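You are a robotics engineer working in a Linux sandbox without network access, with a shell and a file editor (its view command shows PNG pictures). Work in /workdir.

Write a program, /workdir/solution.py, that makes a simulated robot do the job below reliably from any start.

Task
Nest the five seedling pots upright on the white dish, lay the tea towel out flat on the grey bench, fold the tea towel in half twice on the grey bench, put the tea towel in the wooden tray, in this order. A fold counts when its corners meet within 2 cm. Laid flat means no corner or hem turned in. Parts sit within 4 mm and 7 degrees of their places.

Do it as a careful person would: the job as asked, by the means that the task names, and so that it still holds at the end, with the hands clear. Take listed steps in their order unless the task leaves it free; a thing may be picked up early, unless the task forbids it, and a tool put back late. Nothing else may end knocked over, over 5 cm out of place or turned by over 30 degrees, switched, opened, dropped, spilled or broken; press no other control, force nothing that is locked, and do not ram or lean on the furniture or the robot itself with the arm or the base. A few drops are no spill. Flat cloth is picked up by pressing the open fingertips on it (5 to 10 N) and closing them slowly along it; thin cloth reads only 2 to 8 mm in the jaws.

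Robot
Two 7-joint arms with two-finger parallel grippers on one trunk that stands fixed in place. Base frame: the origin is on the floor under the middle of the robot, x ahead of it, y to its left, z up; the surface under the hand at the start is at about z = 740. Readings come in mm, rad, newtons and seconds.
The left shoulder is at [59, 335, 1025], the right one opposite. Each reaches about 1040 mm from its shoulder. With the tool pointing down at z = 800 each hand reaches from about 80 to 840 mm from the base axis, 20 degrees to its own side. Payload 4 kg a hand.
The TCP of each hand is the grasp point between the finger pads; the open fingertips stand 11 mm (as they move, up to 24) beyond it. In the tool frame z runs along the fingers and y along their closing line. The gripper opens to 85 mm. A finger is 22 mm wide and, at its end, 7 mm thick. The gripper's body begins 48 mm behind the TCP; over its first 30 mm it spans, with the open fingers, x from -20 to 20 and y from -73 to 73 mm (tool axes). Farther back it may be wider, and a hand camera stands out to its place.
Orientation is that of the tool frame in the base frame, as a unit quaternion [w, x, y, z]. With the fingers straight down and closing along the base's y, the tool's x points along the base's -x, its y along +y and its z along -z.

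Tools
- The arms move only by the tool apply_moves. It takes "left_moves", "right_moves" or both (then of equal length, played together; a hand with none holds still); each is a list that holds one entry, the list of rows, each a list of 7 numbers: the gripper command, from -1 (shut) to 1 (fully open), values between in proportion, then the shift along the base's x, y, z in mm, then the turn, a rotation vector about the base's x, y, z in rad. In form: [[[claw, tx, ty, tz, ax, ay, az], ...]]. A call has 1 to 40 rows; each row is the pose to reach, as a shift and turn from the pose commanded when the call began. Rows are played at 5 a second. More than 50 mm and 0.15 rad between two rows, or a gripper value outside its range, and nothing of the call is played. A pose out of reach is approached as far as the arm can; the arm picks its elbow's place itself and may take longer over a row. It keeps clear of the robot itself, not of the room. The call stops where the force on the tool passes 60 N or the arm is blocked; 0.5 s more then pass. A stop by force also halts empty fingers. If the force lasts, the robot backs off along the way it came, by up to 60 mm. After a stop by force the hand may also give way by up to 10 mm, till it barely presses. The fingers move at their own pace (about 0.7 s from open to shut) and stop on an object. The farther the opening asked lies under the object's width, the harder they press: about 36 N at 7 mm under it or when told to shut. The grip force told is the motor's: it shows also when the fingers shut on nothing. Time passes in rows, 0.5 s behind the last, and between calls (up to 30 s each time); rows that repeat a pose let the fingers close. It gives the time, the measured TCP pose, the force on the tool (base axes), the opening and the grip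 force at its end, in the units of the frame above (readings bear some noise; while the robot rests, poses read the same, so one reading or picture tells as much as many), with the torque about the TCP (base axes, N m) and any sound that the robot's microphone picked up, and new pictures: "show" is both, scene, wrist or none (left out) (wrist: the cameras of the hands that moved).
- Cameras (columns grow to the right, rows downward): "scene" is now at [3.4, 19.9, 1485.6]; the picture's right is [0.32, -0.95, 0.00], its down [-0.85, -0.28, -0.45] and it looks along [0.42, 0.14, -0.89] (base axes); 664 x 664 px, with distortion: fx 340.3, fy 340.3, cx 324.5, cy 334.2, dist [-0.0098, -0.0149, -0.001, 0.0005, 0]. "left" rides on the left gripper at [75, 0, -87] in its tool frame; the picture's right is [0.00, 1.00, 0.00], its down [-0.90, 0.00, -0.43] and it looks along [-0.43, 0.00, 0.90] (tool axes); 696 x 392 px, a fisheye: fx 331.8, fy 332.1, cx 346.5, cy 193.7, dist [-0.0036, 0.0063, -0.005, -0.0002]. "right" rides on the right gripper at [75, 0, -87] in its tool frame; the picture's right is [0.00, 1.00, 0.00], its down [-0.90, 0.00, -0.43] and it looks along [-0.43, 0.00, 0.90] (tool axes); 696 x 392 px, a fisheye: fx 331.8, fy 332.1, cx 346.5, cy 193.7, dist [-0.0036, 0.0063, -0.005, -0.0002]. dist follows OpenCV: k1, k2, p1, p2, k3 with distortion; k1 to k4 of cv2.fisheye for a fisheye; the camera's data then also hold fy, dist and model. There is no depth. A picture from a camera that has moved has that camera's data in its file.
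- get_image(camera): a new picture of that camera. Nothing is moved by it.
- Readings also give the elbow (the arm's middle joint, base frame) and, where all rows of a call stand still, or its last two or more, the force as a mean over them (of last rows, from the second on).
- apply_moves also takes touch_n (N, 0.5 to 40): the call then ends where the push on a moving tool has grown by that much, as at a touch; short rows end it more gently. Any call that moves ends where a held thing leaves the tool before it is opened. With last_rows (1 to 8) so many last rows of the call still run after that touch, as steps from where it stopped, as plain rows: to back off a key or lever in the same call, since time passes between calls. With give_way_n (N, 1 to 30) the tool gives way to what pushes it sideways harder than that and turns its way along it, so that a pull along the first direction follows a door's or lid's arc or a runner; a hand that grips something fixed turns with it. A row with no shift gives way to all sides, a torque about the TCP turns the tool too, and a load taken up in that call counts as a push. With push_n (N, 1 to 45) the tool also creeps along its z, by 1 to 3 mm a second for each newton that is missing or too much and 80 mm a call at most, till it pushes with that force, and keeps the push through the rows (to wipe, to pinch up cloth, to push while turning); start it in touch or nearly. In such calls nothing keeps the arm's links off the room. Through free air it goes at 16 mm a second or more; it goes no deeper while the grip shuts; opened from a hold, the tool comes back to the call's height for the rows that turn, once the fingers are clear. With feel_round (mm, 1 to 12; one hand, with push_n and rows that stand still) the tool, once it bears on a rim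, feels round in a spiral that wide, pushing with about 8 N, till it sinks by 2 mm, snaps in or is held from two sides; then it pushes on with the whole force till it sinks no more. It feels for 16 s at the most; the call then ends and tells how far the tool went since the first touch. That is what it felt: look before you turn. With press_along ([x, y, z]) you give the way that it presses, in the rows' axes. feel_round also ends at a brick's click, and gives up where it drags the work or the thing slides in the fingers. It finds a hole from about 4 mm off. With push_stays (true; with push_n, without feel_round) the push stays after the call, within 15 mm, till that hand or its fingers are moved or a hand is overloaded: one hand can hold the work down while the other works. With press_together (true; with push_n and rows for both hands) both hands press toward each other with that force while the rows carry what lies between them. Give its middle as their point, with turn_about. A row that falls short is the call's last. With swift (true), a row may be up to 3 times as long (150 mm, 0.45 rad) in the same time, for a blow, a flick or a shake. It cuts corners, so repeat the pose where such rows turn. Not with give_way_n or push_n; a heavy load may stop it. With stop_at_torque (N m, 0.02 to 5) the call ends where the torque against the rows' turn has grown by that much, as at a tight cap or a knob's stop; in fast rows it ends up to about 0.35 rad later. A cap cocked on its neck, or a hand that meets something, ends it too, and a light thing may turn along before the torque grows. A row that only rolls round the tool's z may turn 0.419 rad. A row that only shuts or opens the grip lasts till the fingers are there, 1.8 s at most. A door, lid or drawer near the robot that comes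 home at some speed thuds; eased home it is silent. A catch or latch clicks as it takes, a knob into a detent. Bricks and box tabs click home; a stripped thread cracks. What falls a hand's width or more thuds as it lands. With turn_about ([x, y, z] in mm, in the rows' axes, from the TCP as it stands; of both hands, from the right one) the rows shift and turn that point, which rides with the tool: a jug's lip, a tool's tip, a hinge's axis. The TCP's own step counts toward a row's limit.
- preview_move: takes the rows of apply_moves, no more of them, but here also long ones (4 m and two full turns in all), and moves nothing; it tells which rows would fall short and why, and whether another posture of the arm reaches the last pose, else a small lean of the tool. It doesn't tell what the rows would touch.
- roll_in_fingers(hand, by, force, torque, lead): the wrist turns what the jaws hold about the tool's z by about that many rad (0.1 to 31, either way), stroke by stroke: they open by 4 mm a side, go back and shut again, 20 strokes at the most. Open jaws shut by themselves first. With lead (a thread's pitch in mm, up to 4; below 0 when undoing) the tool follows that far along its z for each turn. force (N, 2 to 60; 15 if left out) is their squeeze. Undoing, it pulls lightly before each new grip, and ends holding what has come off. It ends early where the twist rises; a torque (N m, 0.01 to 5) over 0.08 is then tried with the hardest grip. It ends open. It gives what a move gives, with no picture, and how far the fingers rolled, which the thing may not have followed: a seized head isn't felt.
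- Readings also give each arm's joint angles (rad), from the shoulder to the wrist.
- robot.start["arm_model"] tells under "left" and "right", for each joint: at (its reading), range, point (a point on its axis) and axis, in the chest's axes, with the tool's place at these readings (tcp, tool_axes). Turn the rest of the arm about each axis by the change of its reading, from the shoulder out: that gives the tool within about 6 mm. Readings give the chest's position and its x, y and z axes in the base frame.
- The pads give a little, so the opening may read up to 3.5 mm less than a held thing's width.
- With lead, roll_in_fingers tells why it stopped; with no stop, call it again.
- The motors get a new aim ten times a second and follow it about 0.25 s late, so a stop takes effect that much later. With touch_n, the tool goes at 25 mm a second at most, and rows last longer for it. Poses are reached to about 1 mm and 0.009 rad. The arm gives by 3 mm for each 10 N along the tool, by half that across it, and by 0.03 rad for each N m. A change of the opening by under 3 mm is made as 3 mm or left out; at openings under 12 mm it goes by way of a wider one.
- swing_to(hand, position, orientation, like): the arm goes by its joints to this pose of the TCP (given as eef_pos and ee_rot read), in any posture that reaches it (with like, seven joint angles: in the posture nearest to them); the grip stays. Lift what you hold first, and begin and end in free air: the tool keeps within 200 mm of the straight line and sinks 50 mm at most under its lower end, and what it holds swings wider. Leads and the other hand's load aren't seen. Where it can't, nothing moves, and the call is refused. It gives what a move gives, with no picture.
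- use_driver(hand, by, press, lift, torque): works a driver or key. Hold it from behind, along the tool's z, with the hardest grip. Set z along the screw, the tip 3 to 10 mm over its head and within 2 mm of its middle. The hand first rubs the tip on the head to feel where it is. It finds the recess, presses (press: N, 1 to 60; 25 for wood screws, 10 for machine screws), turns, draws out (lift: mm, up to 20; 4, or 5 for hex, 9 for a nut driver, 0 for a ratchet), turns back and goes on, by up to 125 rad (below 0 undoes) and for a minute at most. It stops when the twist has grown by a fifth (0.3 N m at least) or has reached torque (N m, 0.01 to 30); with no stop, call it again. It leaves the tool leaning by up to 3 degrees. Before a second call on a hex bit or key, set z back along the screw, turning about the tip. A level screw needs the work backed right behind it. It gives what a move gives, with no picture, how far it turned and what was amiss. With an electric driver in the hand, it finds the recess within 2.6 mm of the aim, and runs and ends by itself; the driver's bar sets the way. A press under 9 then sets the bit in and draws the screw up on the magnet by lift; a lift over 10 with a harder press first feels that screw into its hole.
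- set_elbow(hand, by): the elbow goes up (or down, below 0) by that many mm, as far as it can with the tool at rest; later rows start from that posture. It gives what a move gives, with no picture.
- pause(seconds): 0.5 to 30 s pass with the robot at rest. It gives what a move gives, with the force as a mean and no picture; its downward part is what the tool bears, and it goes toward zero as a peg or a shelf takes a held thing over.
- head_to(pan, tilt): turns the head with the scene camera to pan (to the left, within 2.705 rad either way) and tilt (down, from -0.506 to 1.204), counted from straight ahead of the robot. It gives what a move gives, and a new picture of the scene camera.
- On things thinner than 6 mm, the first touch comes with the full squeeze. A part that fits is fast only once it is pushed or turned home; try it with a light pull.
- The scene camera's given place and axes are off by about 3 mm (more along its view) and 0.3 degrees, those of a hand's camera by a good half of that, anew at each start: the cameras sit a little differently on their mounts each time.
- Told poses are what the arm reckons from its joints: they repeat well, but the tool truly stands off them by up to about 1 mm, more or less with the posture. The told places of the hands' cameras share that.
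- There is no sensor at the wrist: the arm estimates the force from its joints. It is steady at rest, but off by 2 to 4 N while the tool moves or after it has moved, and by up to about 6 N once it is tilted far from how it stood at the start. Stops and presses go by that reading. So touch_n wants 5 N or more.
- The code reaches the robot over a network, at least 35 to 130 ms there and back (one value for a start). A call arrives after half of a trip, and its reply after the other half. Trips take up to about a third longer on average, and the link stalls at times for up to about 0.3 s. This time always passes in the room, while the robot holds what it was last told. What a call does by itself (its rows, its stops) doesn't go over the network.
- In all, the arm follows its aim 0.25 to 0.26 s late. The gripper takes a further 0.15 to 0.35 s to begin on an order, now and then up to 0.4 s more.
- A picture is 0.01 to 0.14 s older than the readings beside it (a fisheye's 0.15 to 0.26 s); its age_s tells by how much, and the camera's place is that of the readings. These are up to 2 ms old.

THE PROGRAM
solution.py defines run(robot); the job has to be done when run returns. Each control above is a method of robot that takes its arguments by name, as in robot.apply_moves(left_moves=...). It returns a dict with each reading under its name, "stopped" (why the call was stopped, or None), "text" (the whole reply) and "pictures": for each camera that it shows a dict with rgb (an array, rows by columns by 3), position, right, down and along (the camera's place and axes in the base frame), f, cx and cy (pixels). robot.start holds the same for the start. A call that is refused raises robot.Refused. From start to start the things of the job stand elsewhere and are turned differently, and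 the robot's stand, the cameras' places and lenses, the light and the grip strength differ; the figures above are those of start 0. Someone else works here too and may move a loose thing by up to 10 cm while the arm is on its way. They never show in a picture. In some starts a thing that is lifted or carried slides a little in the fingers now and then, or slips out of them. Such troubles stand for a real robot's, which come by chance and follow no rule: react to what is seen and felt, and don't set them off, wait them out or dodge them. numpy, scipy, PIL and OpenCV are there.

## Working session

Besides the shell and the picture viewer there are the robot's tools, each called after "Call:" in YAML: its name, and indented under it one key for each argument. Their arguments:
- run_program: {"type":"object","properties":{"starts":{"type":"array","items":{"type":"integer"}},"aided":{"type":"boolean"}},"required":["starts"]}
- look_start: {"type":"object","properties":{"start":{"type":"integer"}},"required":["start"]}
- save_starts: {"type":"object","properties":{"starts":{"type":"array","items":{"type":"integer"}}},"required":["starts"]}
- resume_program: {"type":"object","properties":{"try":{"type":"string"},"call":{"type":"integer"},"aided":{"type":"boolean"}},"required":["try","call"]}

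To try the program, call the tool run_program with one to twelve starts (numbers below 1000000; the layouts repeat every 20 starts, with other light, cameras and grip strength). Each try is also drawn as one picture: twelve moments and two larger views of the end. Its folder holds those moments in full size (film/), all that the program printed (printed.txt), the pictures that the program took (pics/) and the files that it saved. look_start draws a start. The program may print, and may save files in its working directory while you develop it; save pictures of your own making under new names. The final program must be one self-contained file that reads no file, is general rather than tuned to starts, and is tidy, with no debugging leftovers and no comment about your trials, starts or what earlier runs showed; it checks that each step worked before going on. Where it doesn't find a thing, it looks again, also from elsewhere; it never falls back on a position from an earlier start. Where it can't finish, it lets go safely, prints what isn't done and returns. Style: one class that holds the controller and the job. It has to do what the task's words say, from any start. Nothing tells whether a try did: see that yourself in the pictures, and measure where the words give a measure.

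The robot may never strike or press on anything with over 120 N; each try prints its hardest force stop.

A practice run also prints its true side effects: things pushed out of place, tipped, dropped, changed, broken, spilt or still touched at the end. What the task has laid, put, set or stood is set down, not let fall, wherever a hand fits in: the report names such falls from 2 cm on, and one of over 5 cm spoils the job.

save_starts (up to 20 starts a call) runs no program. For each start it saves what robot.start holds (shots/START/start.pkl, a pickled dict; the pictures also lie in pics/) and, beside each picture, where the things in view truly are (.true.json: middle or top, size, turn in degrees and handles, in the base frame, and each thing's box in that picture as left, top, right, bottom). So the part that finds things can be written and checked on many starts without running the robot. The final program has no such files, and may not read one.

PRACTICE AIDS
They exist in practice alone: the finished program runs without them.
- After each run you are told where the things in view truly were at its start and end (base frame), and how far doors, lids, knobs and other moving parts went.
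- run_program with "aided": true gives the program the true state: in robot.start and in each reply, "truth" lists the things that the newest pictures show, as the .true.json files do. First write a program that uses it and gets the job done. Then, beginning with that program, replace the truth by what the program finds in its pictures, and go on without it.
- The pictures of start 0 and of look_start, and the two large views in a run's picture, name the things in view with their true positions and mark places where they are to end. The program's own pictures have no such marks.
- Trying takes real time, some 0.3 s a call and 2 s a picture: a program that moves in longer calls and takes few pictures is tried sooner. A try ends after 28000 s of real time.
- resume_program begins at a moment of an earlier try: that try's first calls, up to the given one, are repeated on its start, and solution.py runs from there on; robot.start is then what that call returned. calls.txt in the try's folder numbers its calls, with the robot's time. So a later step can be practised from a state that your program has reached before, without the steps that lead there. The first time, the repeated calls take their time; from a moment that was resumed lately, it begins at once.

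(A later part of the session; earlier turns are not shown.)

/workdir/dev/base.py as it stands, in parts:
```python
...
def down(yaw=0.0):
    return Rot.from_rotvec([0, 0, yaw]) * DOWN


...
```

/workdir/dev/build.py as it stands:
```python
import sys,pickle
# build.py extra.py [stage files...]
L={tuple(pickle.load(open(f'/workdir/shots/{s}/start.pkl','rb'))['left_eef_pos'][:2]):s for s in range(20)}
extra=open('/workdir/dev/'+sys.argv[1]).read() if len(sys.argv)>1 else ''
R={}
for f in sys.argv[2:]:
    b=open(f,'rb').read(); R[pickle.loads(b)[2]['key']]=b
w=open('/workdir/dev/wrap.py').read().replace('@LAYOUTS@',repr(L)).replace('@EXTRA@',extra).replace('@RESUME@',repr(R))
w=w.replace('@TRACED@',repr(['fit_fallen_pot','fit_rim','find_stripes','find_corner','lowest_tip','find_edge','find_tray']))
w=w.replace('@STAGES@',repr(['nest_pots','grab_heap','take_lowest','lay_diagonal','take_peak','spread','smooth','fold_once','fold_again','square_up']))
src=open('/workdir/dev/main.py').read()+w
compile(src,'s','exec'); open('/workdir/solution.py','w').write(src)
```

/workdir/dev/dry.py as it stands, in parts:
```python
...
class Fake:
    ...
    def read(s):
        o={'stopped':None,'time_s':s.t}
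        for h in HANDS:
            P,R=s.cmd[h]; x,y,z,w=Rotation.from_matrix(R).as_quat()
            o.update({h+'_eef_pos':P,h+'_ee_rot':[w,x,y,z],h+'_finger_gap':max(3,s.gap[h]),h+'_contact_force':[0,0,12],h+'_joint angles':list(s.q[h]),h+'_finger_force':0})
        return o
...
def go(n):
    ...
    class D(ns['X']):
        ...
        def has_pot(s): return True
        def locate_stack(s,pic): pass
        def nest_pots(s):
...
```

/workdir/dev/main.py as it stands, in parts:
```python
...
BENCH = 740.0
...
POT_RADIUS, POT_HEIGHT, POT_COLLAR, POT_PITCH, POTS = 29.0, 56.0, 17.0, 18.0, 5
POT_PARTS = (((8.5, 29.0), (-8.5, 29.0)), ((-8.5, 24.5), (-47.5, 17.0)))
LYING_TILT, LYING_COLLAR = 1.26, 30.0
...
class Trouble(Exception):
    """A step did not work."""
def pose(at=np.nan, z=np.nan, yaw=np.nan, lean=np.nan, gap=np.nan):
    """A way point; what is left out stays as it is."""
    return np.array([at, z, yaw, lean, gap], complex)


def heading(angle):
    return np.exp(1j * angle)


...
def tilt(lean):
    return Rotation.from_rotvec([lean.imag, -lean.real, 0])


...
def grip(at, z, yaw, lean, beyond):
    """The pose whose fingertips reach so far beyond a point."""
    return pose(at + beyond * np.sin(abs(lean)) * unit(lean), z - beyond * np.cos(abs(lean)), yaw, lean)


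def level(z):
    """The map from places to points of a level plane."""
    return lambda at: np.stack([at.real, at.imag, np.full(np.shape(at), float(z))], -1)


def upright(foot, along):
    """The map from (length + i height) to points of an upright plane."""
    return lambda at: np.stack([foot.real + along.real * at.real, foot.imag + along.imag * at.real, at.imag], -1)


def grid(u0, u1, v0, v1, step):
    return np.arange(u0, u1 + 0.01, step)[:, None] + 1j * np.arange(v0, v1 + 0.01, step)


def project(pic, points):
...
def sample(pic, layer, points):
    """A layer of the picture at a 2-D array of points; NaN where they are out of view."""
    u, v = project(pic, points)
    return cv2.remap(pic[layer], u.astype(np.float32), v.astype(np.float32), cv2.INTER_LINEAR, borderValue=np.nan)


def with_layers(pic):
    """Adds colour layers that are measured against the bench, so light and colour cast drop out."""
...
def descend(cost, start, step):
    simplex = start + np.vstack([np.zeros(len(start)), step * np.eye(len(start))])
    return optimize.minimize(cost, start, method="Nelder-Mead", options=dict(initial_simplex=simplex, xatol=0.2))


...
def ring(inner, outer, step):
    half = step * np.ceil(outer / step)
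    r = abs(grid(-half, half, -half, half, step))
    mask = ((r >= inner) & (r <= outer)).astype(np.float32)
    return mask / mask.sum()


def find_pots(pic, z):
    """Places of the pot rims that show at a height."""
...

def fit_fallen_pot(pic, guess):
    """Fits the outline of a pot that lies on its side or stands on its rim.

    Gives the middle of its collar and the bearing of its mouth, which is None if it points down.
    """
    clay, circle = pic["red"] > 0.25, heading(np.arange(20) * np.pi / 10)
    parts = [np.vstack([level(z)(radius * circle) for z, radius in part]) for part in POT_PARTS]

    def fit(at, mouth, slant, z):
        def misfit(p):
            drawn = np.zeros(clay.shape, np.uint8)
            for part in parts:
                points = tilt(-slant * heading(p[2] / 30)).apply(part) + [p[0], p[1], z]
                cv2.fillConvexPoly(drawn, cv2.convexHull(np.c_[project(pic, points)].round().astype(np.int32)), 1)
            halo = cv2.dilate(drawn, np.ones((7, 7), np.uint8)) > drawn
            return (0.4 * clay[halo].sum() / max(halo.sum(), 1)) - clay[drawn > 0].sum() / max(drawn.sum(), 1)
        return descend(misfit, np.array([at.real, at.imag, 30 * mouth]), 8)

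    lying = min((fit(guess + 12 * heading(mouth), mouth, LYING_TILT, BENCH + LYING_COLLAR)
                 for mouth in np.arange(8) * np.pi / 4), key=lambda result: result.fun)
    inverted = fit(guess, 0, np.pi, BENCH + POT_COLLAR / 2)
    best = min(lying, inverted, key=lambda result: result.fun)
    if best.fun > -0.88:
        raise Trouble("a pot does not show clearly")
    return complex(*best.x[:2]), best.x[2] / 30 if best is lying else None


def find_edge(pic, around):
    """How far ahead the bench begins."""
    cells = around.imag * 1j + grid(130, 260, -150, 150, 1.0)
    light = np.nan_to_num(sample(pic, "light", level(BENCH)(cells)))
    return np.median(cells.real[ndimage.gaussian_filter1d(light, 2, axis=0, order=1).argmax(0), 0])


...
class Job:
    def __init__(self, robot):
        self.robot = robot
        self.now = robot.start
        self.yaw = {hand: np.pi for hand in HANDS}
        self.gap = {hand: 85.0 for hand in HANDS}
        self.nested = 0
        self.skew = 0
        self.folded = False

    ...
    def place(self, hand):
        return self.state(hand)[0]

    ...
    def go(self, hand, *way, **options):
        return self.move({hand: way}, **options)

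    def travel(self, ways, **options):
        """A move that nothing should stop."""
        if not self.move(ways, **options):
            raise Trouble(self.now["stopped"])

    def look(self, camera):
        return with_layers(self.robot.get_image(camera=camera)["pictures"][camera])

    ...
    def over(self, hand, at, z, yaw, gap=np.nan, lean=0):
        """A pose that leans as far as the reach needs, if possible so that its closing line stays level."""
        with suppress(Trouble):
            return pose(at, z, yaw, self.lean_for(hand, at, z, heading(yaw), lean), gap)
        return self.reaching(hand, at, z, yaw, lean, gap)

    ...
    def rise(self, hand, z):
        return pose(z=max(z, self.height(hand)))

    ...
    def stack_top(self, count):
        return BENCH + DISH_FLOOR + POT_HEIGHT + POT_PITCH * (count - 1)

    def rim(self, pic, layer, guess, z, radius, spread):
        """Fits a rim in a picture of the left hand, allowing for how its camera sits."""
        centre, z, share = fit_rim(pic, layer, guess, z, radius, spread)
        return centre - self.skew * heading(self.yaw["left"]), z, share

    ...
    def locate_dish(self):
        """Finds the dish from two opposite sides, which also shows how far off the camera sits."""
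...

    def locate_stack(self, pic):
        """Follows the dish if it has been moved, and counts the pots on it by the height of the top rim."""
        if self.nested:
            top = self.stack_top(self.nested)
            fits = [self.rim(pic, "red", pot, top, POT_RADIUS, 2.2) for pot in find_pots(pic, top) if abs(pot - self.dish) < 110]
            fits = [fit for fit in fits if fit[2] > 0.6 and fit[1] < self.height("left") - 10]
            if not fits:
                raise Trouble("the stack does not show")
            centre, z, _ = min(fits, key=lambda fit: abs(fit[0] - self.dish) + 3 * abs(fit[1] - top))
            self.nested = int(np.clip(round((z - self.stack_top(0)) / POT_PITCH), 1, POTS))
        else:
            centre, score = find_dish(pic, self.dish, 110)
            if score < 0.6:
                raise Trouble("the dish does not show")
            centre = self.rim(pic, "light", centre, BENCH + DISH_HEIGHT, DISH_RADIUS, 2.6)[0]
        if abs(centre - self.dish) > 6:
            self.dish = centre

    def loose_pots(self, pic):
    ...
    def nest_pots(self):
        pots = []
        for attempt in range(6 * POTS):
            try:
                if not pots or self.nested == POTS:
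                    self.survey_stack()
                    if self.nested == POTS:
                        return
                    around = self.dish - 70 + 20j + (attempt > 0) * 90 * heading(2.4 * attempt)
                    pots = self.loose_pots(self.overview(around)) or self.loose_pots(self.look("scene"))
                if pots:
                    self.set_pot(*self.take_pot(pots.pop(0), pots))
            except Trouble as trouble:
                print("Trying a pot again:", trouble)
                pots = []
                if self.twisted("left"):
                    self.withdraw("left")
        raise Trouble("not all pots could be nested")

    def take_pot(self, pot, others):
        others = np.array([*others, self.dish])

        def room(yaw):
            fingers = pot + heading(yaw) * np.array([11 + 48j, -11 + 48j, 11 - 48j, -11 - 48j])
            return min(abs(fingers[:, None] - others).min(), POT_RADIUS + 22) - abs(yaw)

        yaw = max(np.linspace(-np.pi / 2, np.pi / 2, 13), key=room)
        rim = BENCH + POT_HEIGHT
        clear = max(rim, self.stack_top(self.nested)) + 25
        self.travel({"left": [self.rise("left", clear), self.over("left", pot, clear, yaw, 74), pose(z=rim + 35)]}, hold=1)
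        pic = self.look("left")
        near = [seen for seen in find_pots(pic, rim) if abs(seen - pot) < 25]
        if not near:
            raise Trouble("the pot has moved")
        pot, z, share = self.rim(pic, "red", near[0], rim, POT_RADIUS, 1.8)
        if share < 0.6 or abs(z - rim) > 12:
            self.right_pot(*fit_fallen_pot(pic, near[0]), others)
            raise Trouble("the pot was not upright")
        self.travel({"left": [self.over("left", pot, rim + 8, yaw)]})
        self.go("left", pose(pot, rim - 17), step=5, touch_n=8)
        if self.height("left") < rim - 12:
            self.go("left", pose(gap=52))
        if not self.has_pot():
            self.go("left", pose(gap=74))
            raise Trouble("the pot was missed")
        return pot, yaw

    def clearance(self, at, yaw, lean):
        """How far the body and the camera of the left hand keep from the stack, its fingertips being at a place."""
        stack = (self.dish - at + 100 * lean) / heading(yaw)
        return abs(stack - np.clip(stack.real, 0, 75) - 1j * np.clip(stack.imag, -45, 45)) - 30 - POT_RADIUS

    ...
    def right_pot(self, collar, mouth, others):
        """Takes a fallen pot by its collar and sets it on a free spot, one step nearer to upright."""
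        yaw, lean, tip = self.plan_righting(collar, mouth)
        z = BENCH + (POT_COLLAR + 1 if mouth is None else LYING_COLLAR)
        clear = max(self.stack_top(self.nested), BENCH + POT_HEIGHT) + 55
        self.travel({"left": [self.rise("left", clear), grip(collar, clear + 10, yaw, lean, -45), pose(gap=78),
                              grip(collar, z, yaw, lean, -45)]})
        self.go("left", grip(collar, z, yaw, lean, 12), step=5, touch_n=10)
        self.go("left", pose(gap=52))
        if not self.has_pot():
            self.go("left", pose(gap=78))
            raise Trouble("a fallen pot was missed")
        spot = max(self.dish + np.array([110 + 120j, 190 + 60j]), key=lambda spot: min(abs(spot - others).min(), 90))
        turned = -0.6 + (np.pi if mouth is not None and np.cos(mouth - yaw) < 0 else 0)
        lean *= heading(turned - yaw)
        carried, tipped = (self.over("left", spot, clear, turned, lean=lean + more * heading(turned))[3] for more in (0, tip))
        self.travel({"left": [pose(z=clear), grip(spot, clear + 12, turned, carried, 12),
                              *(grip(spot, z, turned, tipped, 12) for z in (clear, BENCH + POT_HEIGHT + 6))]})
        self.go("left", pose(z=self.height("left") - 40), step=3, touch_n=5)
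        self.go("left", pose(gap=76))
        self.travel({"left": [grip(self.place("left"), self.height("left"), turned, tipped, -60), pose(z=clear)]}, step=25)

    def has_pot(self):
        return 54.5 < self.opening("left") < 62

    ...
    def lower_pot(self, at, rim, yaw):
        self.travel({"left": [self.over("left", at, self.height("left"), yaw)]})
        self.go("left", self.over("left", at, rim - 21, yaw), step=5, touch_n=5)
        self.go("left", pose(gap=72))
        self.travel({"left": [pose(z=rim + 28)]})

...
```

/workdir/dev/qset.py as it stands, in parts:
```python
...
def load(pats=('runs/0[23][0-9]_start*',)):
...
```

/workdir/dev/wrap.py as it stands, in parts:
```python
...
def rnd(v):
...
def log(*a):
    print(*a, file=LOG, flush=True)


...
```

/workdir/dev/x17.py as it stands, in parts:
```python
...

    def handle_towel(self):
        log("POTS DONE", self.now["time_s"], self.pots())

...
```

View /tmp/a.png

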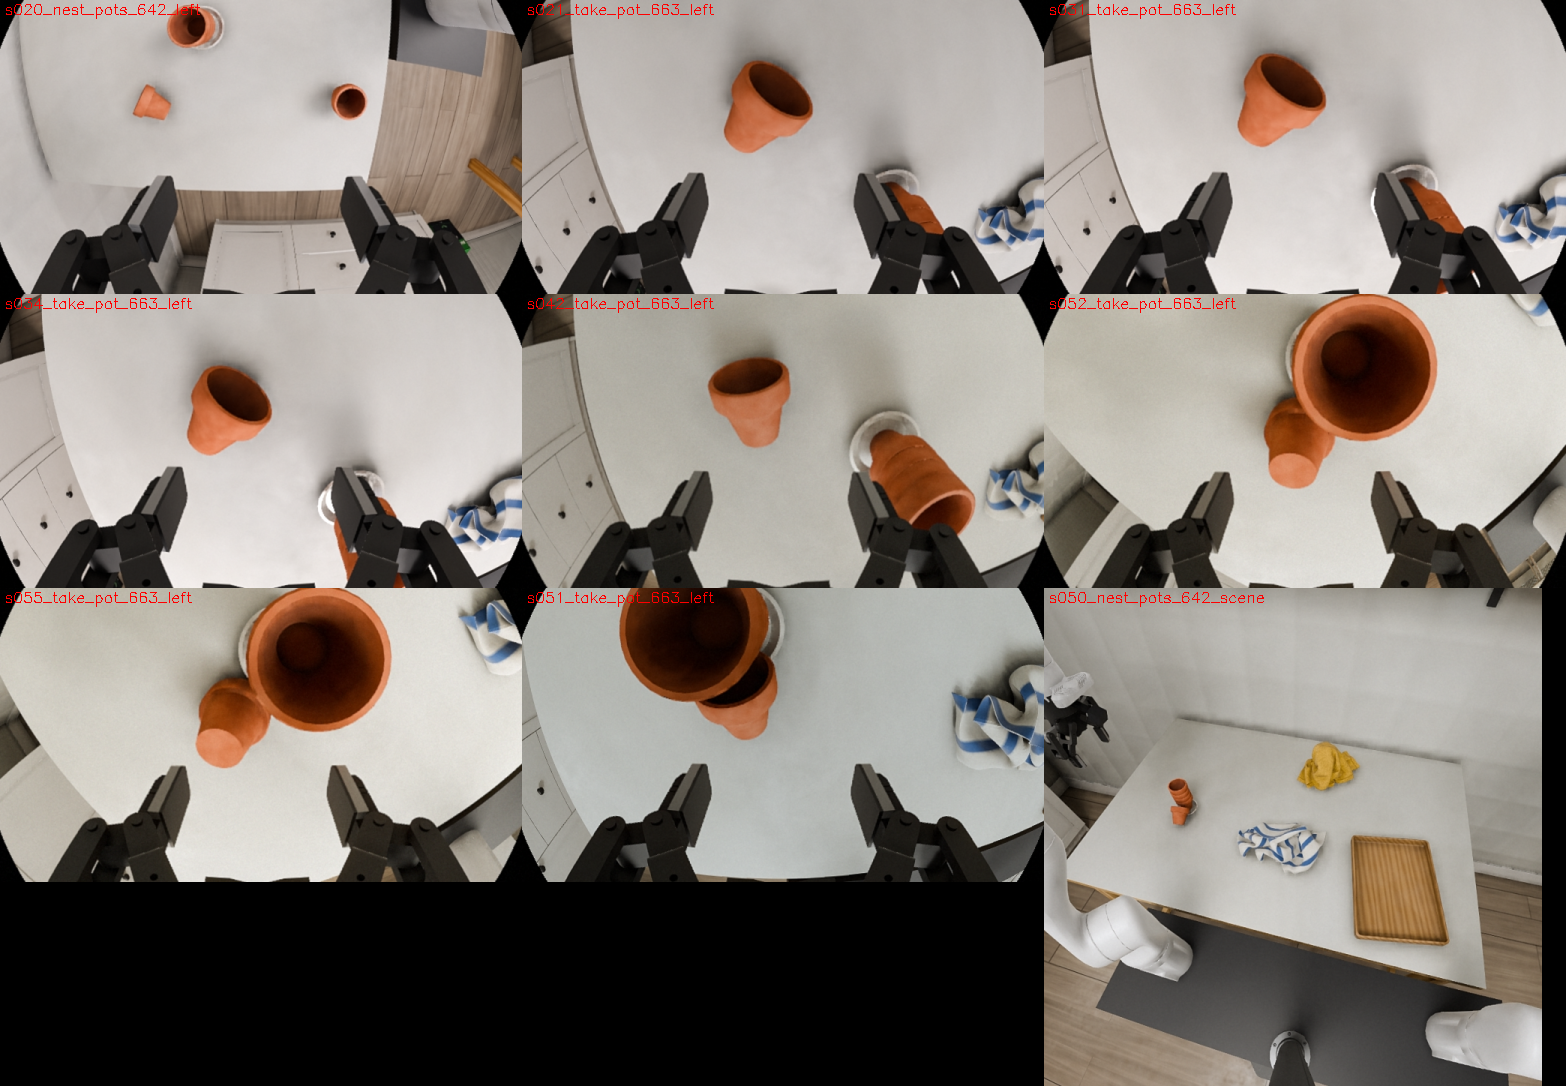

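```bash
cd /workdir; grep -n "" runs/029_start186/log.txt | awk '/== right_pot 225/{f=1} f' | head -9 | cut -c1-220; for n in 180 183 185 187 191 196 199; do echo "#### $n"; grep -E "== right_pot|DROPPED|RIGHTING|TROUBLE|POTS DONE" runs/029_start$n/log.txt | cut -c1-230 | head -9; done; grep -h "STOP" runs/029_start*/log.txt | grep -v "changed by as much" | cut -c1-200 | head
```

```text
180:== right_pot 225.5+493.1j 3.06 plan (-0.08, <175.5, 0) [([505, 479, 808], 0), ([241, 491, 764], 72), ([506, 479, 790], 0), ([506, 479, 772], 0), ([602, 607, 764], 72)]
181:251s/273 right_pot_709 | l 233.0+492.6j z814.2 F[-1.1,-3.7,0.1] gap 78.8 gf 0 J[-1.0,0.4,-0.5,2.3,0.4,0.6,0.3] 
182:254s/276 right_pot_711 | l 223.4+493.0j z758.0 F[-1.2,-2.6,-0.7] gap 78.8 gf 0 J[-0.9,0.5,-0.3,2.4,0.6,0.4,0.1] 
183:256s/278 right_pot_712 | l 223.4+493.0j z758.3 F[-1.1,-2.7,-0.7] gap 58.1 gf 23 J[-0.9,0.5,-0.3,2.4,0.6,0.4,0.1] 
184:262s/285 right_pot_720 | l 621.4+600.8j z805.0 F[0.5,-3.1,16.3] gap 57.0 gf 20 J[-0.5,0.9,-0.0,1.2,-0.2,1.0,-1.9] MISS 16 
185:264s/288 right_pot_722 | l 622.2+601.1j z805.1 F[-0.7,-2.5,0.7] gap 57.0 gf 22 J[-0.5,0.9,-0.0,1.2,-0.2,1.0,-1.9] STOP stopped in row 3 (left hand): the force on the tool changed by as much as was asked; the c
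186:265s/289 right_pot_723 | l 621.8+601.1j z804.0 F[0.0,-2.1,-1.0] gap 75.8 gf 0 J[-0.5,0.9,-0.0,1.2,-0.2,1.0,-1.9] 
187:266s/291 right_pot_724 | l 615.0+606.6j z892.2 F[-0.7,-1.5,-2.6] gap 75.8 gf 0 J[-0.5,0.8,0.0,1.1,-0.2,1.2,-1.9] 
188:274s/296 survey_stack_625 | l 504.0+534.2j z921.0 F[0.2,-2.7,-0.9] gap 84.7 gf 0 J[-1.0,0.7,-1.0,1.5,0.6,1.3,1.5] 
#### 180
DROPPED 426.8+501.8j
DROPPED 357.8+510.0j
== right_pot 407.5+551.4j 0.65 plan (0.65, 0.0+0.0j, 0) [([267, 608, 768], 0), ([392, 540, 764], 72), ([519, 509, 790], 0), ([467, 507, 773], 78), ([518, 510, 772], 0)]
== right_pot 629.2+629.2j 5.69 plan (-0.59, <145.9, 1.26) [([518, 509, 808], 0), ([613, 639, 764], 72), ([519, 509, 790], 0), ([462, 503, 769], 58), ([520, 510, 772], 0)]
RIGHTING FAILED a pose is out of reach
== right_pot 629.0+628.9j 5.68 plan (-0.61, <145.3, 1.26) [([518, 509, 808], 0), ([613, 639, 764], 72), ([519, 509, 790], 0), ([462, 503, 769], 58), ([520, 510, 772], 0)]
#### 183
DROPPED 402.8+497.1j
== right_pot 413.4+541.5j 1.39 plan (1.39, <-100.6, 1.26) [([300, 631, 768], 0), ([278, 513, 768], 0), ([401, 613, 768], 0), ([408, 525, 764], 72), ([515, 487, 772], 0)]
DROPPED 410.5+587.6j
== right_pot 422.3+492.5j 4.79 plan (1.65, -0.0+0.0j, 0) [([300, 631, 768], 0), ([278, 513, 768], 0), ([419, 511, 764], 72), ([515, 488, 790], 0), ([515, 487, 772], 0)]
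== right_pot 281.3+566.7j 1.55 plan (1.55, <-90.9, 1.26) [([300, 631, 768], 0), ([279, 551, 764], 72), ([607, 616, 764], 72), ([518, 487, 790], 0), ([518, 487, 772], 0)]
== right_pot 613.2+618.6j -0.42 plan (-0.42, <155.9, 1.26) [([300, 631, 768], 0), ([657, 580, 764], 72), ([594, 626, 764], 72), ([518, 487, 790], 0), ([518, 487, 772], 0)]
#### 185
DROPPED 411.5+494.4j
== right_pot 370.9+539.5j 2.28 plan (-0.86, 0.0+0.0j, 0) [([256, 610, 768], 0), ([295, 487, 768], 0), ([369, 605, 768], 0), ([383, 527, 764], 72), ([512, 482, 772], 0)]
== right_pot 619.2+602.5j 5.69 plan (-0.59, <146.3, 1.26) [([256, 610, 768], 0), ([295, 487, 768], 0), ([369, 605, 768], 0), ([605, 612, 764], 72), ([512, 482, 772], 0)]
DROPPED 385.8+579.9j
== right_pot 407.6+474.0j 4.92 plan (1.78, -0.0+0.0j, 0) [([256, 610, 768], 0), ([295, 487, 768], 0), ([405, 491, 764], 72), ([512, 482, 790], 0), ([512, 482, 772], 0)]
== right_pot 620.1+601.7j 5.66 plan (-0.63, <144.1, 1.26) [([256, 610, 768], 0), ([295, 487, 768], 0), ([606, 612, 764], 72), ([512, 482, 790], 0), ([512, 482, 772], 0)]
DROPPED 389.9+524.2j
POTS DONE 367.1 [([511, 482, 844], 0), ([510, 483, 826], 0), ([511, 482, 808], 0), ([512, 482, 790], 0), ([512, 482, 772], 0)]
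#### 187
DROPPED 481.8+559.4j
== right_pot 458.0+669.3j 1.91 plan (1.91, <-70.7, 1.26) [([257, 577, 768], 0), ([290, 500, 768], 0), ([374, 605, 768], 0), ([514, 475, 772], 0), ([464, 652, 764], 72)]
DROPPED 385.7+585.8j
== right_pot 430.3+560.6j 5.74 plan (2.60, -0.0+0.0j, 0) [([257, 577, 768], 0), ([290, 500, 768], 0), ([416, 569, 764], 72), ([514, 475, 772], 0), ([514, 475, 790], 0)]
== right_pot 625.0+595.2j 5.69 plan (-0.59, <146.0, 1.26) [([257, 577, 768], 0), ([515, 475, 808], 0), ([611, 604, 764], 72), ([514, 475, 772], 0), ([514, 475, 790], 0)]
DROPPED 370.1+519.2j
#### 191
DROPPED 437.5+469.9j
DROPPED 433.4+558.4j
DROPPED 407.9+512.8j
POTS DONE 155.1 [([520, 465, 844], 0), ([520, 465, 826], 0), ([520, 466, 808], 0), ([520, 465, 790], 0), ([520, 465, 772], 0)]
#### 196
DROPPED 472.3+526.8j
== right_pot 591.9+507.1j None plan (0.31, <-162.1, 1.26) [([289, 593, 768], 0), ([292, 488, 768], 0), ([384, 603, 768], 0), ([511, 448, 772], 0), ([591, 506, 768], 180)]
DROPPED 413.9+460.1j
== right_pot 410.6+551.5j 1.05 plan (1.05, <-119.6, 1.26) [([289, 593, 768], 0), ([401, 535, 764], 72), ([513, 450, 790], 0), ([514, 449, 772], 0), ([592, 593, 764], 72)]
== right_pot 606.7+584.4j 5.70 plan (-0.58, <146.6, 1.26) [([289, 593, 768], 0), ([698, 511, 768], 0), ([513, 450, 790], 0), ([514, 449, 772], 0), ([592, 593, 764], 72)]
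DROPPED 294.6+588.6j
== right_pot 255.7+611.8j 2.65 plan (-0.49, 0.0+0.0j, 0) [([271, 603, 764], 72), ([508, 450, 826], 0), ([509, 450, 790], 0), ([510, 450, 772], 0), ([509, 451, 808], 0)]
== right_pot 618.2+571.4j 5.69 plan (-0.60, <145.9, 1.26) [([603, 581, 764], 72), ([508, 450, 826], 0), ([509, 450, 790], 0), ([510, 450, 772], 0), ([509, 451, 808], 0)]
RIGHTING FAILED a pose is out of reach
#### 199
DROPPED 463.7+523.9j
== right_pot 464.3+593.9j 1.00 plan (1.00, <-122.7, 1.26) [([276, 634, 768], 0), ([279, 493, 768], 0), ([389, 590, 768], 0), ([508, 476, 772], 0), ([452, 577, 764], 72)]
DROPPED 323.7+546.3j
DROPPED 363.3+556.7j
== right_pot 254.1+587.8j None plan (0.91, <-127.7, 1.26) [([252, 585, 768], 180), ([506, 476, 826], 0), ([507, 475, 808], 0), ([507, 476, 772], 0), ([506, 476, 790], 0)]
== right_pot 600.1+603.4j 5.62 plan (-0.66, <142.3, 1.26) [([584, 612, 764], 72), ([506, 476, 826], 0), ([507, 475, 808], 0), ([507, 476, 772], 0), ([506, 476, 790], 0)]
POTS DONE 279.4 [([507, 475, 844], 0), ([507, 476, 826], 0), ([507, 475, 808], 0), ([507, 476, 772], 0), ([507, 476, 790], 0)]
```

```bash
cd /workdir; cat > /tmp/edit3.py <<'E'
s=open('/workdir/dev/main.py').read()
def rep(a,b):
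    global s
    assert s.count(a)==1,(s.count(a),a)
    s=s.replace(a,b)
a=s.index("def fit_fallen_pot"); b=s.index("def find_edge")
s=s[:a]+'''def silhouette(pic, *solids):
    """The pixels covered by convex solids, each given by its points."""
    drawn = np.zeros(pic["red"].shape, np.uint8)
    for points in solids:
        cv2.fillConvexPoly(drawn, cv2.convexHull(np.c_[project(pic, points)].round().astype(np.int32)), 1)
    return drawn


def cone(at, ends):
    """Points on the two circles, given by height and radius, that bound an upright cone."""
    return np.vstack([level(z)(at + radius * heading(np.arange(20) * np.pi / 10)) for z, radius in ends])


def fit_fallen_pot(pic, around, stack):
    """Fits the outline of a pot that lies on its side or stands on its rim; the stack may hide a part of it.

    Gives the middle of its collar and the bearing of its mouth, which is None if it points down.
    """
    hidden = silhouette(pic, *stack) > 0
    clay = (pic["red"] > 0.25) & ~hidden
    cells = around + grid(-70, 70, -70, 70, 2.0)
    seen = np.nan_to_num(sample(dict(pic, clay=clay.astype(np.float32)), "clay", level(BENCH + 25)(cells)))
    share = cv2.filter2D(seen, -1, ring(0, POT_RADIUS - 4, 2.0), borderType=cv2.BORDER_CONSTANT)
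    if share.max() < 0.4:
        raise Trouble("the pot has moved")
    guess = cells.flat[(share - abs(cells - around) / 200).argmax()]
    parts = [cone(0j, part) for part in POT_PARTS]

    def fit(at, mouth, slant, z):
        def misfit(p):
            drawn = silhouette(pic, *(tilt(-slant * heading(p[2] / 30)).apply(part) + [p[0], p[1], z] for part in parts))
            halo, inside = cv2.dilate(drawn, np.ones((7, 7), np.uint8)) > drawn, drawn > 0
            covered = (clay[inside].sum() + 0.8 * hidden[inside].sum()) / max(inside.sum(), 1)
            return 0.4 * clay[halo].sum() / max(halo.sum(), 1) - covered
        return descend(misfit, np.array([at.real, at.imag, 30 * mouth]), 8)

    lying = min((fit(guess + 12 * heading(mouth), mouth, LYING_TILT, BENCH + LYING_COLLAR)
                 for mouth in np.arange(8) * np.pi / 4), key=lambda result: result.fun)
    inverted = fit(guess, 0, np.pi, BENCH + POT_COLLAR / 2)
    best = min(lying, inverted, key=lambda result: result.fun)
    if best.fun > -0.83:
        raise Trouble("a pot does not show clearly")
    return complex(*best.x[:2]), best.x[2] / 30 if best is lying else None


'''+s[b:]
rep('''        if abs(centre - self.dish) > 6:
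            self.dish = centre
''','''        if abs(centre - self.dish) > 4:
            self.dish = centre
        if not self.nested:
            self.seat = self.dish
''')
rep('''                    if self.nested == POTS:
                        return
''','''                    if self.nested == POTS:
                        if not 4 < abs(self.dish - self.seat) < 20:
                            return
                        self.unstack()
''')
rep('''    def take_pot(self, pot, others):
        others = np.array([*others, self.dish])

        def room(yaw):
            fingers = pot + heading(yaw) * np.array([11 + 48j, -11 + 48j, 11 - 48j, -11 - 48j])
            return min(abs(fingers[:, None] - others).min(), POT_RADIUS + 22) - abs(yaw)
''','''    def unstack(self):
        """Sets the pots on the bench again, for when the stack may have slid on its dish."""
        for spot in self.dish + 110 * np.array([-2 + 1j, -2, -1 + 1j, -1, 1j]):
            top = self.stack_top(self.nested)
            self.travel({"left": [self.rise("left", top + 25), pose(self.dish, top + 25, 0, 0, 74)]})
            self.go("left", pose(z=top - 14), step=5, touch_n=8)
            self.go("left", pose(gap=52))
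            self.travel({"left": [pose(z=top + POT_HEIGHT + 5)]}, step=20)
            self.nested -= 1
            self.lower_pot(spot, BENCH + POT_HEIGHT, 0)

    def take_pot(self, pot, others, tries=3):
        """Grips a pot by its collar, after standing it up if it has fallen; gives its place and the hand's yaw."""
        def room(yaw):
            fingers = pot + heading(yaw) * np.array([11 + 48j, -11 + 48j, 11 - 48j, -11 - 48j])
            return min(abs(fingers[:, None] - [*others, self.dish]).min(), POT_RADIUS + 22) - abs(yaw)
''')
rep('''        if not near:
            raise Trouble("the pot has moved")
        pot, z, share = self.rim(pic, "red", near[0], rim, POT_RADIUS, 1.8)
        if share < 0.6 or abs(z - rim) > 12:
            self.right_pot(*fit_fallen_pot(pic, near[0]), others)
            raise Trouble("the pot was not upright")
        self.travel({"left": [self.over("left", pot, rim + 8, yaw)]})
''','''        centre, z, share = self.rim(pic, "red", near[0], rim, POT_RADIUS, 1.8) if near else (pot, rim, 0)
        if share < 0.6 or abs(z - rim) > 12:
            if not tries:
                raise Trouble("a pot does not stay upright")
            return self.take_pot(self.right_pot(*self.survey_fallen(pot), others), others, tries - 1)
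        pot = centre
        self.travel({"left": [self.over("left", pot, rim + 8, yaw)]})
''')
rep('''    def clearance(self, at, yaw, lean):''','''    def survey_fallen(self, pot):
        """Looks at a pot that is not upright, from the side away from the stack if it lies close to it."""
        top = self.stack_top(self.nested)
        if abs(pot - self.dish) < 100:
            clear, yaw = max(top, BENCH + POT_HEIGHT) + 30, np.clip(np.angle(pot - self.dish), -2.0, 2.0)
            self.travel({"left": [self.rise("left", clear), self.over("left", pot, clear, yaw)]}, hold=1)
        stack = [cone(self.dish, ((BENCH + 42, 33), (z, size))) for z, size in ((BENCH, 22), (top, 33))]
        collar, mouth = fit_fallen_pot(self.look("left"), pot, stack if self.nested else [])
        return collar - self.skew * heading(self.yaw["left"]), mouth

    def clearance(self, at, yaw, lean):''')
rep('''        """Takes a fallen pot by its collar and sets it on a free spot, one step nearer to upright."""''',
'''        """Takes a fallen pot by its collar and sets it down one step nearer to upright; gives its new place."""''')
rep('''        self.travel({"left": [self.rise("left", clear), grip(collar, clear + 10, yaw, lean, -45), pose(gap=78),
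                              grip(collar, z, yaw, lean, -45)]})
''','''        before = grip(collar, z, yaw, lean, -45)
        self.travel({"left": [self.rise("left", clear), self.over("left", before[0], clear, yaw, 78, lean), before]})
''')
rep("min(abs(spot - others).min(), 90))","abs(spot - np.array(others)).min(initial=90))")
rep('''pose(z=clear)]}, step=25)

    def has_pot''','''pose(z=clear)]}, step=25)
        return spot

    def has_pot''')
rep('''        self.nested = 0
        self.skew = 0
''','''        self.dish = self.seat = self.edge = self.tray = None
        self.nested = 0
        self.skew = 0
''')
open('/workdir/dev/main.py','w').write(s)
E
python /tmp/edit3.py; cat > dev/t_fallen.py <<'E'
import sys,glob,pickle; sys.path.insert(0,'dev')
import numpy as np, main
from main import *
import multiprocessing as mp
def one(f):
    d=pickle.load(open(f,'rb')); pic=with_layers(d['pic']); T=d['truth']
    tip=complex(*d['state']['left_eef_pos'][:2])
    pots=[t for t in T if t['name']=='seedling pot']
    dish=[complex(*t['centre'][:2]) for t in T if t['name']=='white dish']
    if not pots: return
    p=min(pots,key=lambda t:abs(complex(*t['centre'][:2])-tip))
    if p['tilt']<10 and hash(f)%8: return
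    st=[t for t in pots if dish and abs(complex(*t['centre'][:2])-dish[0])<15]
    stack=[]
    if st:
        top=max(t['centre'][2] for t in st)+28; c=complex(*st[0]['centre'][:2])
        stack=[cone(c, ((BENCH + 42, 33), (z, size))) for z, size in ((BENCH, 22), (top, 33))]
    sc=[]; old=main.descend
    def dd(*a):
        r=old(*a); sc.append(r.fun); return r
    main.descend=dd
    try: r=fit_fallen_pot(pic,tip,stack); c=complex(*p['centre'][:2]); r='off %.0f ang %s'%(abs(r[0]-c), r[1] and round(np.angle((r[0]-c)/heading(r[1])),2))
    except Trouble as t: r=str(t)
    main.descend=old
    return f[9:22],p['tilt'],np.round(p['centre']).tolist(),r,np.round([min(sc[:8]),sc[8]],2).tolist() if sc else ''
F=sorted(glob.glob('runs/029*/s*take_pot*.pkl')); seen=set()
with mp.Pool(6) as P:
    for r in P.imap(one,F[::2]):
        if r and (r[0][:8],str(r[2]),r[3][:3]) not in seen: seen.add((r[0][:8],str(r[2]),r[3][:3])); print(*r)
E
time python dev/t_fallen.py; nproc
```

```text
start180/s023 72 [613.0, 639.0, 764.0] off 19 ang 0.05 [-0.98, -0.77]
start180/s051 58 [462.0, 503.0, 769.0] off 9 ang 0.44 [-0.84, -0.77]
start181/s021 72 [600.0, 545.0, 764.0] off 21 ang 0.18 [-0.98, -0.72]
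start182/s011 72 [357.0, 478.0, 764.0] off 18 ang -0.03 [-0.93, -0.73]
start182/s017 0 [625.0, 583.0, 768.0] a pot does not show clearly [-0.79, -0.75]
start182/s022 72 [395.0, 521.0, 764.0] off 18 ang 0.02 [-0.97, -0.73]
start182/s034 72 [611.0, 592.0, 764.0] off 19 ang 0.01 [-0.98, -0.73]
start183/s011 72 [408.0, 525.0, 764.0] off 17 ang -0.13 [-0.97, -0.73]
start183/s022 72 [607.0, 616.0, 764.0] off 20 ang 0.1 [-0.96, -0.74]
start183/s064 72 [279.0, 551.0, 764.0] off 16 ang -0.13 [-0.98, -0.74]
start183/s070 72 [657.0, 580.0, 764.0] off 19 ang 0.07 [-0.87, -0.69]
start185/s020 72 [605.0, 612.0, 764.0] off 17 ang 0.02 [-0.97, -0.75]
start185/s031 72 [405.0, 491.0, 764.0] off 17 ang -0.05 [-0.96, -0.76]
start185/s037 72 [606.0, 612.0, 764.0] off 18 ang -0.02 [-0.96, -0.78]
start186/s011 72 [423.0, 404.0, 764.0] off 14 ang 0.06 [-0.97, -0.73]
start186/s017 72 [602.0, 607.0, 764.0] off 21 ang 0.11 [-0.96, -0.75]
start186/s051 72 [241.0, 491.0, 764.0] off 16 ang -0.04 [-0.96, -0.75]
start186/s057 72 [602.0, 610.0, 764.0] off 21 ang 0.1 [-0.96, -0.78]
start186/s087 180 [448.0, 741.0, 768.0] off 4 ang None [-0.85, -0.96]
start187/s011 72 [464.0, 652.0, 764.0] off 18 ang -0.0 [-0.96, -0.73]
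start187/s027 72 [611.0, 604.0, 764.0] off 17 ang 0.02 [-0.96, -0.78]
start187/s038 168 [484.0, 546.0, 773.0] off 7 ang None [-0.85, -0.88]
start189/s011 72 [421.0, 483.0, 764.0] off 17 ang -0.1 [-0.98, -0.79]
start189/s021 0 [272.0, 582.0, 768.0] a pot does not show clearly [-0.79, -0.76]
start189/s028 72 [603.0, 602.0, 764.0] off 19 ang -0.11 [-0.98, -0.77]
start194/s016 72 [299.0, 473.0, 764.0] off 19 ang -0.02 [-0.95, -0.77]
start194/s030 72 [547.0, 549.0, 764.0] off 17 ang 0.06 [-0.94, -0.77]
start196/s006 0 [380.0, 471.0, 768.0] a pot does not show clearly [-0.79, -0.76]
start196/s011 180 [591.0, 506.0, 768.0] off 0 ang None [-0.8, -0.96]
start196/s017 72 [592.0, 593.0, 764.0] off 17 ang 0.01 [-0.95, -0.75]
start196/s028 0 [292.0, 488.0, 768.0] a pot does not show clearly [-0.79, -0.77]
start196/s056 72 [603.0, 581.0, 764.0] off 18 ang 0.05 [-0.94, -0.77]
start199/s011 72 [452.0, 577.0, 764.0] off 21 ang -0.06 [-0.92, -0.77]
start199/s032 72 [584.0, 612.0, 764.0] off 19 ang 0.15 [-0.96, -0.73]
2
real	0m43.195s
user	1m21.907s
sys	0m0.854s
```

```bash
cd /workdir; cat > /tmp/edit4.py <<'E'
s=open('/workdir/dev/main.py').read()
def rep(a,b):
    global s
    assert s.count(a)==1,(s.count(a),a)
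    s=s.replace(a,b)
a=s.index("        near = [seen for seen in find_pots(pic, rim) if abs(seen - pot) < 25]"); b=s.index('        self.go("left", pose(pot, rim - 17)')
s=s[:a]+'''        fits = [self.rim(pic, "red", seen, rim, POT_RADIUS, 1.8) for seen in find_pots(pic, rim)
                if abs(seen - pot) < 75 and abs(seen - self.dish) > 40]
        standing = min((centre for centre, z, share in fits if share > 0.6 and abs(z - rim) < 12),
                       key=lambda centre: abs(centre - pot), default=None)
        if standing is None or abs(standing - pot) > 25:
            if not tries:
                raise Trouble("a pot does not stay in place")
            return self.take_pot(standing or self.right_pot(*self.survey_fallen(pot), others), others, tries - 1)
        pot = standing
        self.travel({"left": [self.over("left", pot, rim + 8, yaw)]})
'''+s[b:]
rep('''            self.lower_pot(spot, BENCH + POT_HEIGHT, 0)
''','''            self.lower_pot(spot, BENCH + POT_HEIGHT, 0)
        self.locate_dish()
''')
open('/workdir/dev/main.py','w').write(s)
s=open('/workdir/dev/x17.py').read()
rep("    def handle_towel","""    def locate_stack(self, pic):
        old, rim, seen = self.dish, self.rim, []
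        self.rim = lambda *a: seen.append(rim(*a)) or seen[-1]
        try:
            Job.locate_stack(self, pic)
        finally:
            del self.rim
        log("STACK", self.nested, "seen-old", rnd(min((f[0] - old for f in seen), key=abs) * 10), "/10 seat", rnd(self.seat), "dish", rnd(self.dish))

    def unstack(self):
        log("== UNSTACK", self.pots())
        Job.unstack(self)

    def handle_towel""")
open('/workdir/dev/x17.py','w').write(s)
E
python /tmp/edit4.py; sed -i 's/def locate_stack(s,pic): pass/def locate_stack(s,pic): s.seat=s.dish/' dev/dry.py; python dev/dry.py 1 | grep -v " -[0-9]"; POT=1 python dev/dry.py 1 | grep -E "\{|reach|TWI|Err"; python dev/build.py x17.py
```

```text
1 time 362
(431+419j) 0.0 yaw 0.0 lean -0.40 tip 1.3  {('right_pot', 757, 'stack'): np.float64(4.23), ('right_pot', 758, 'stack'): np.float64(4.25)} 
```

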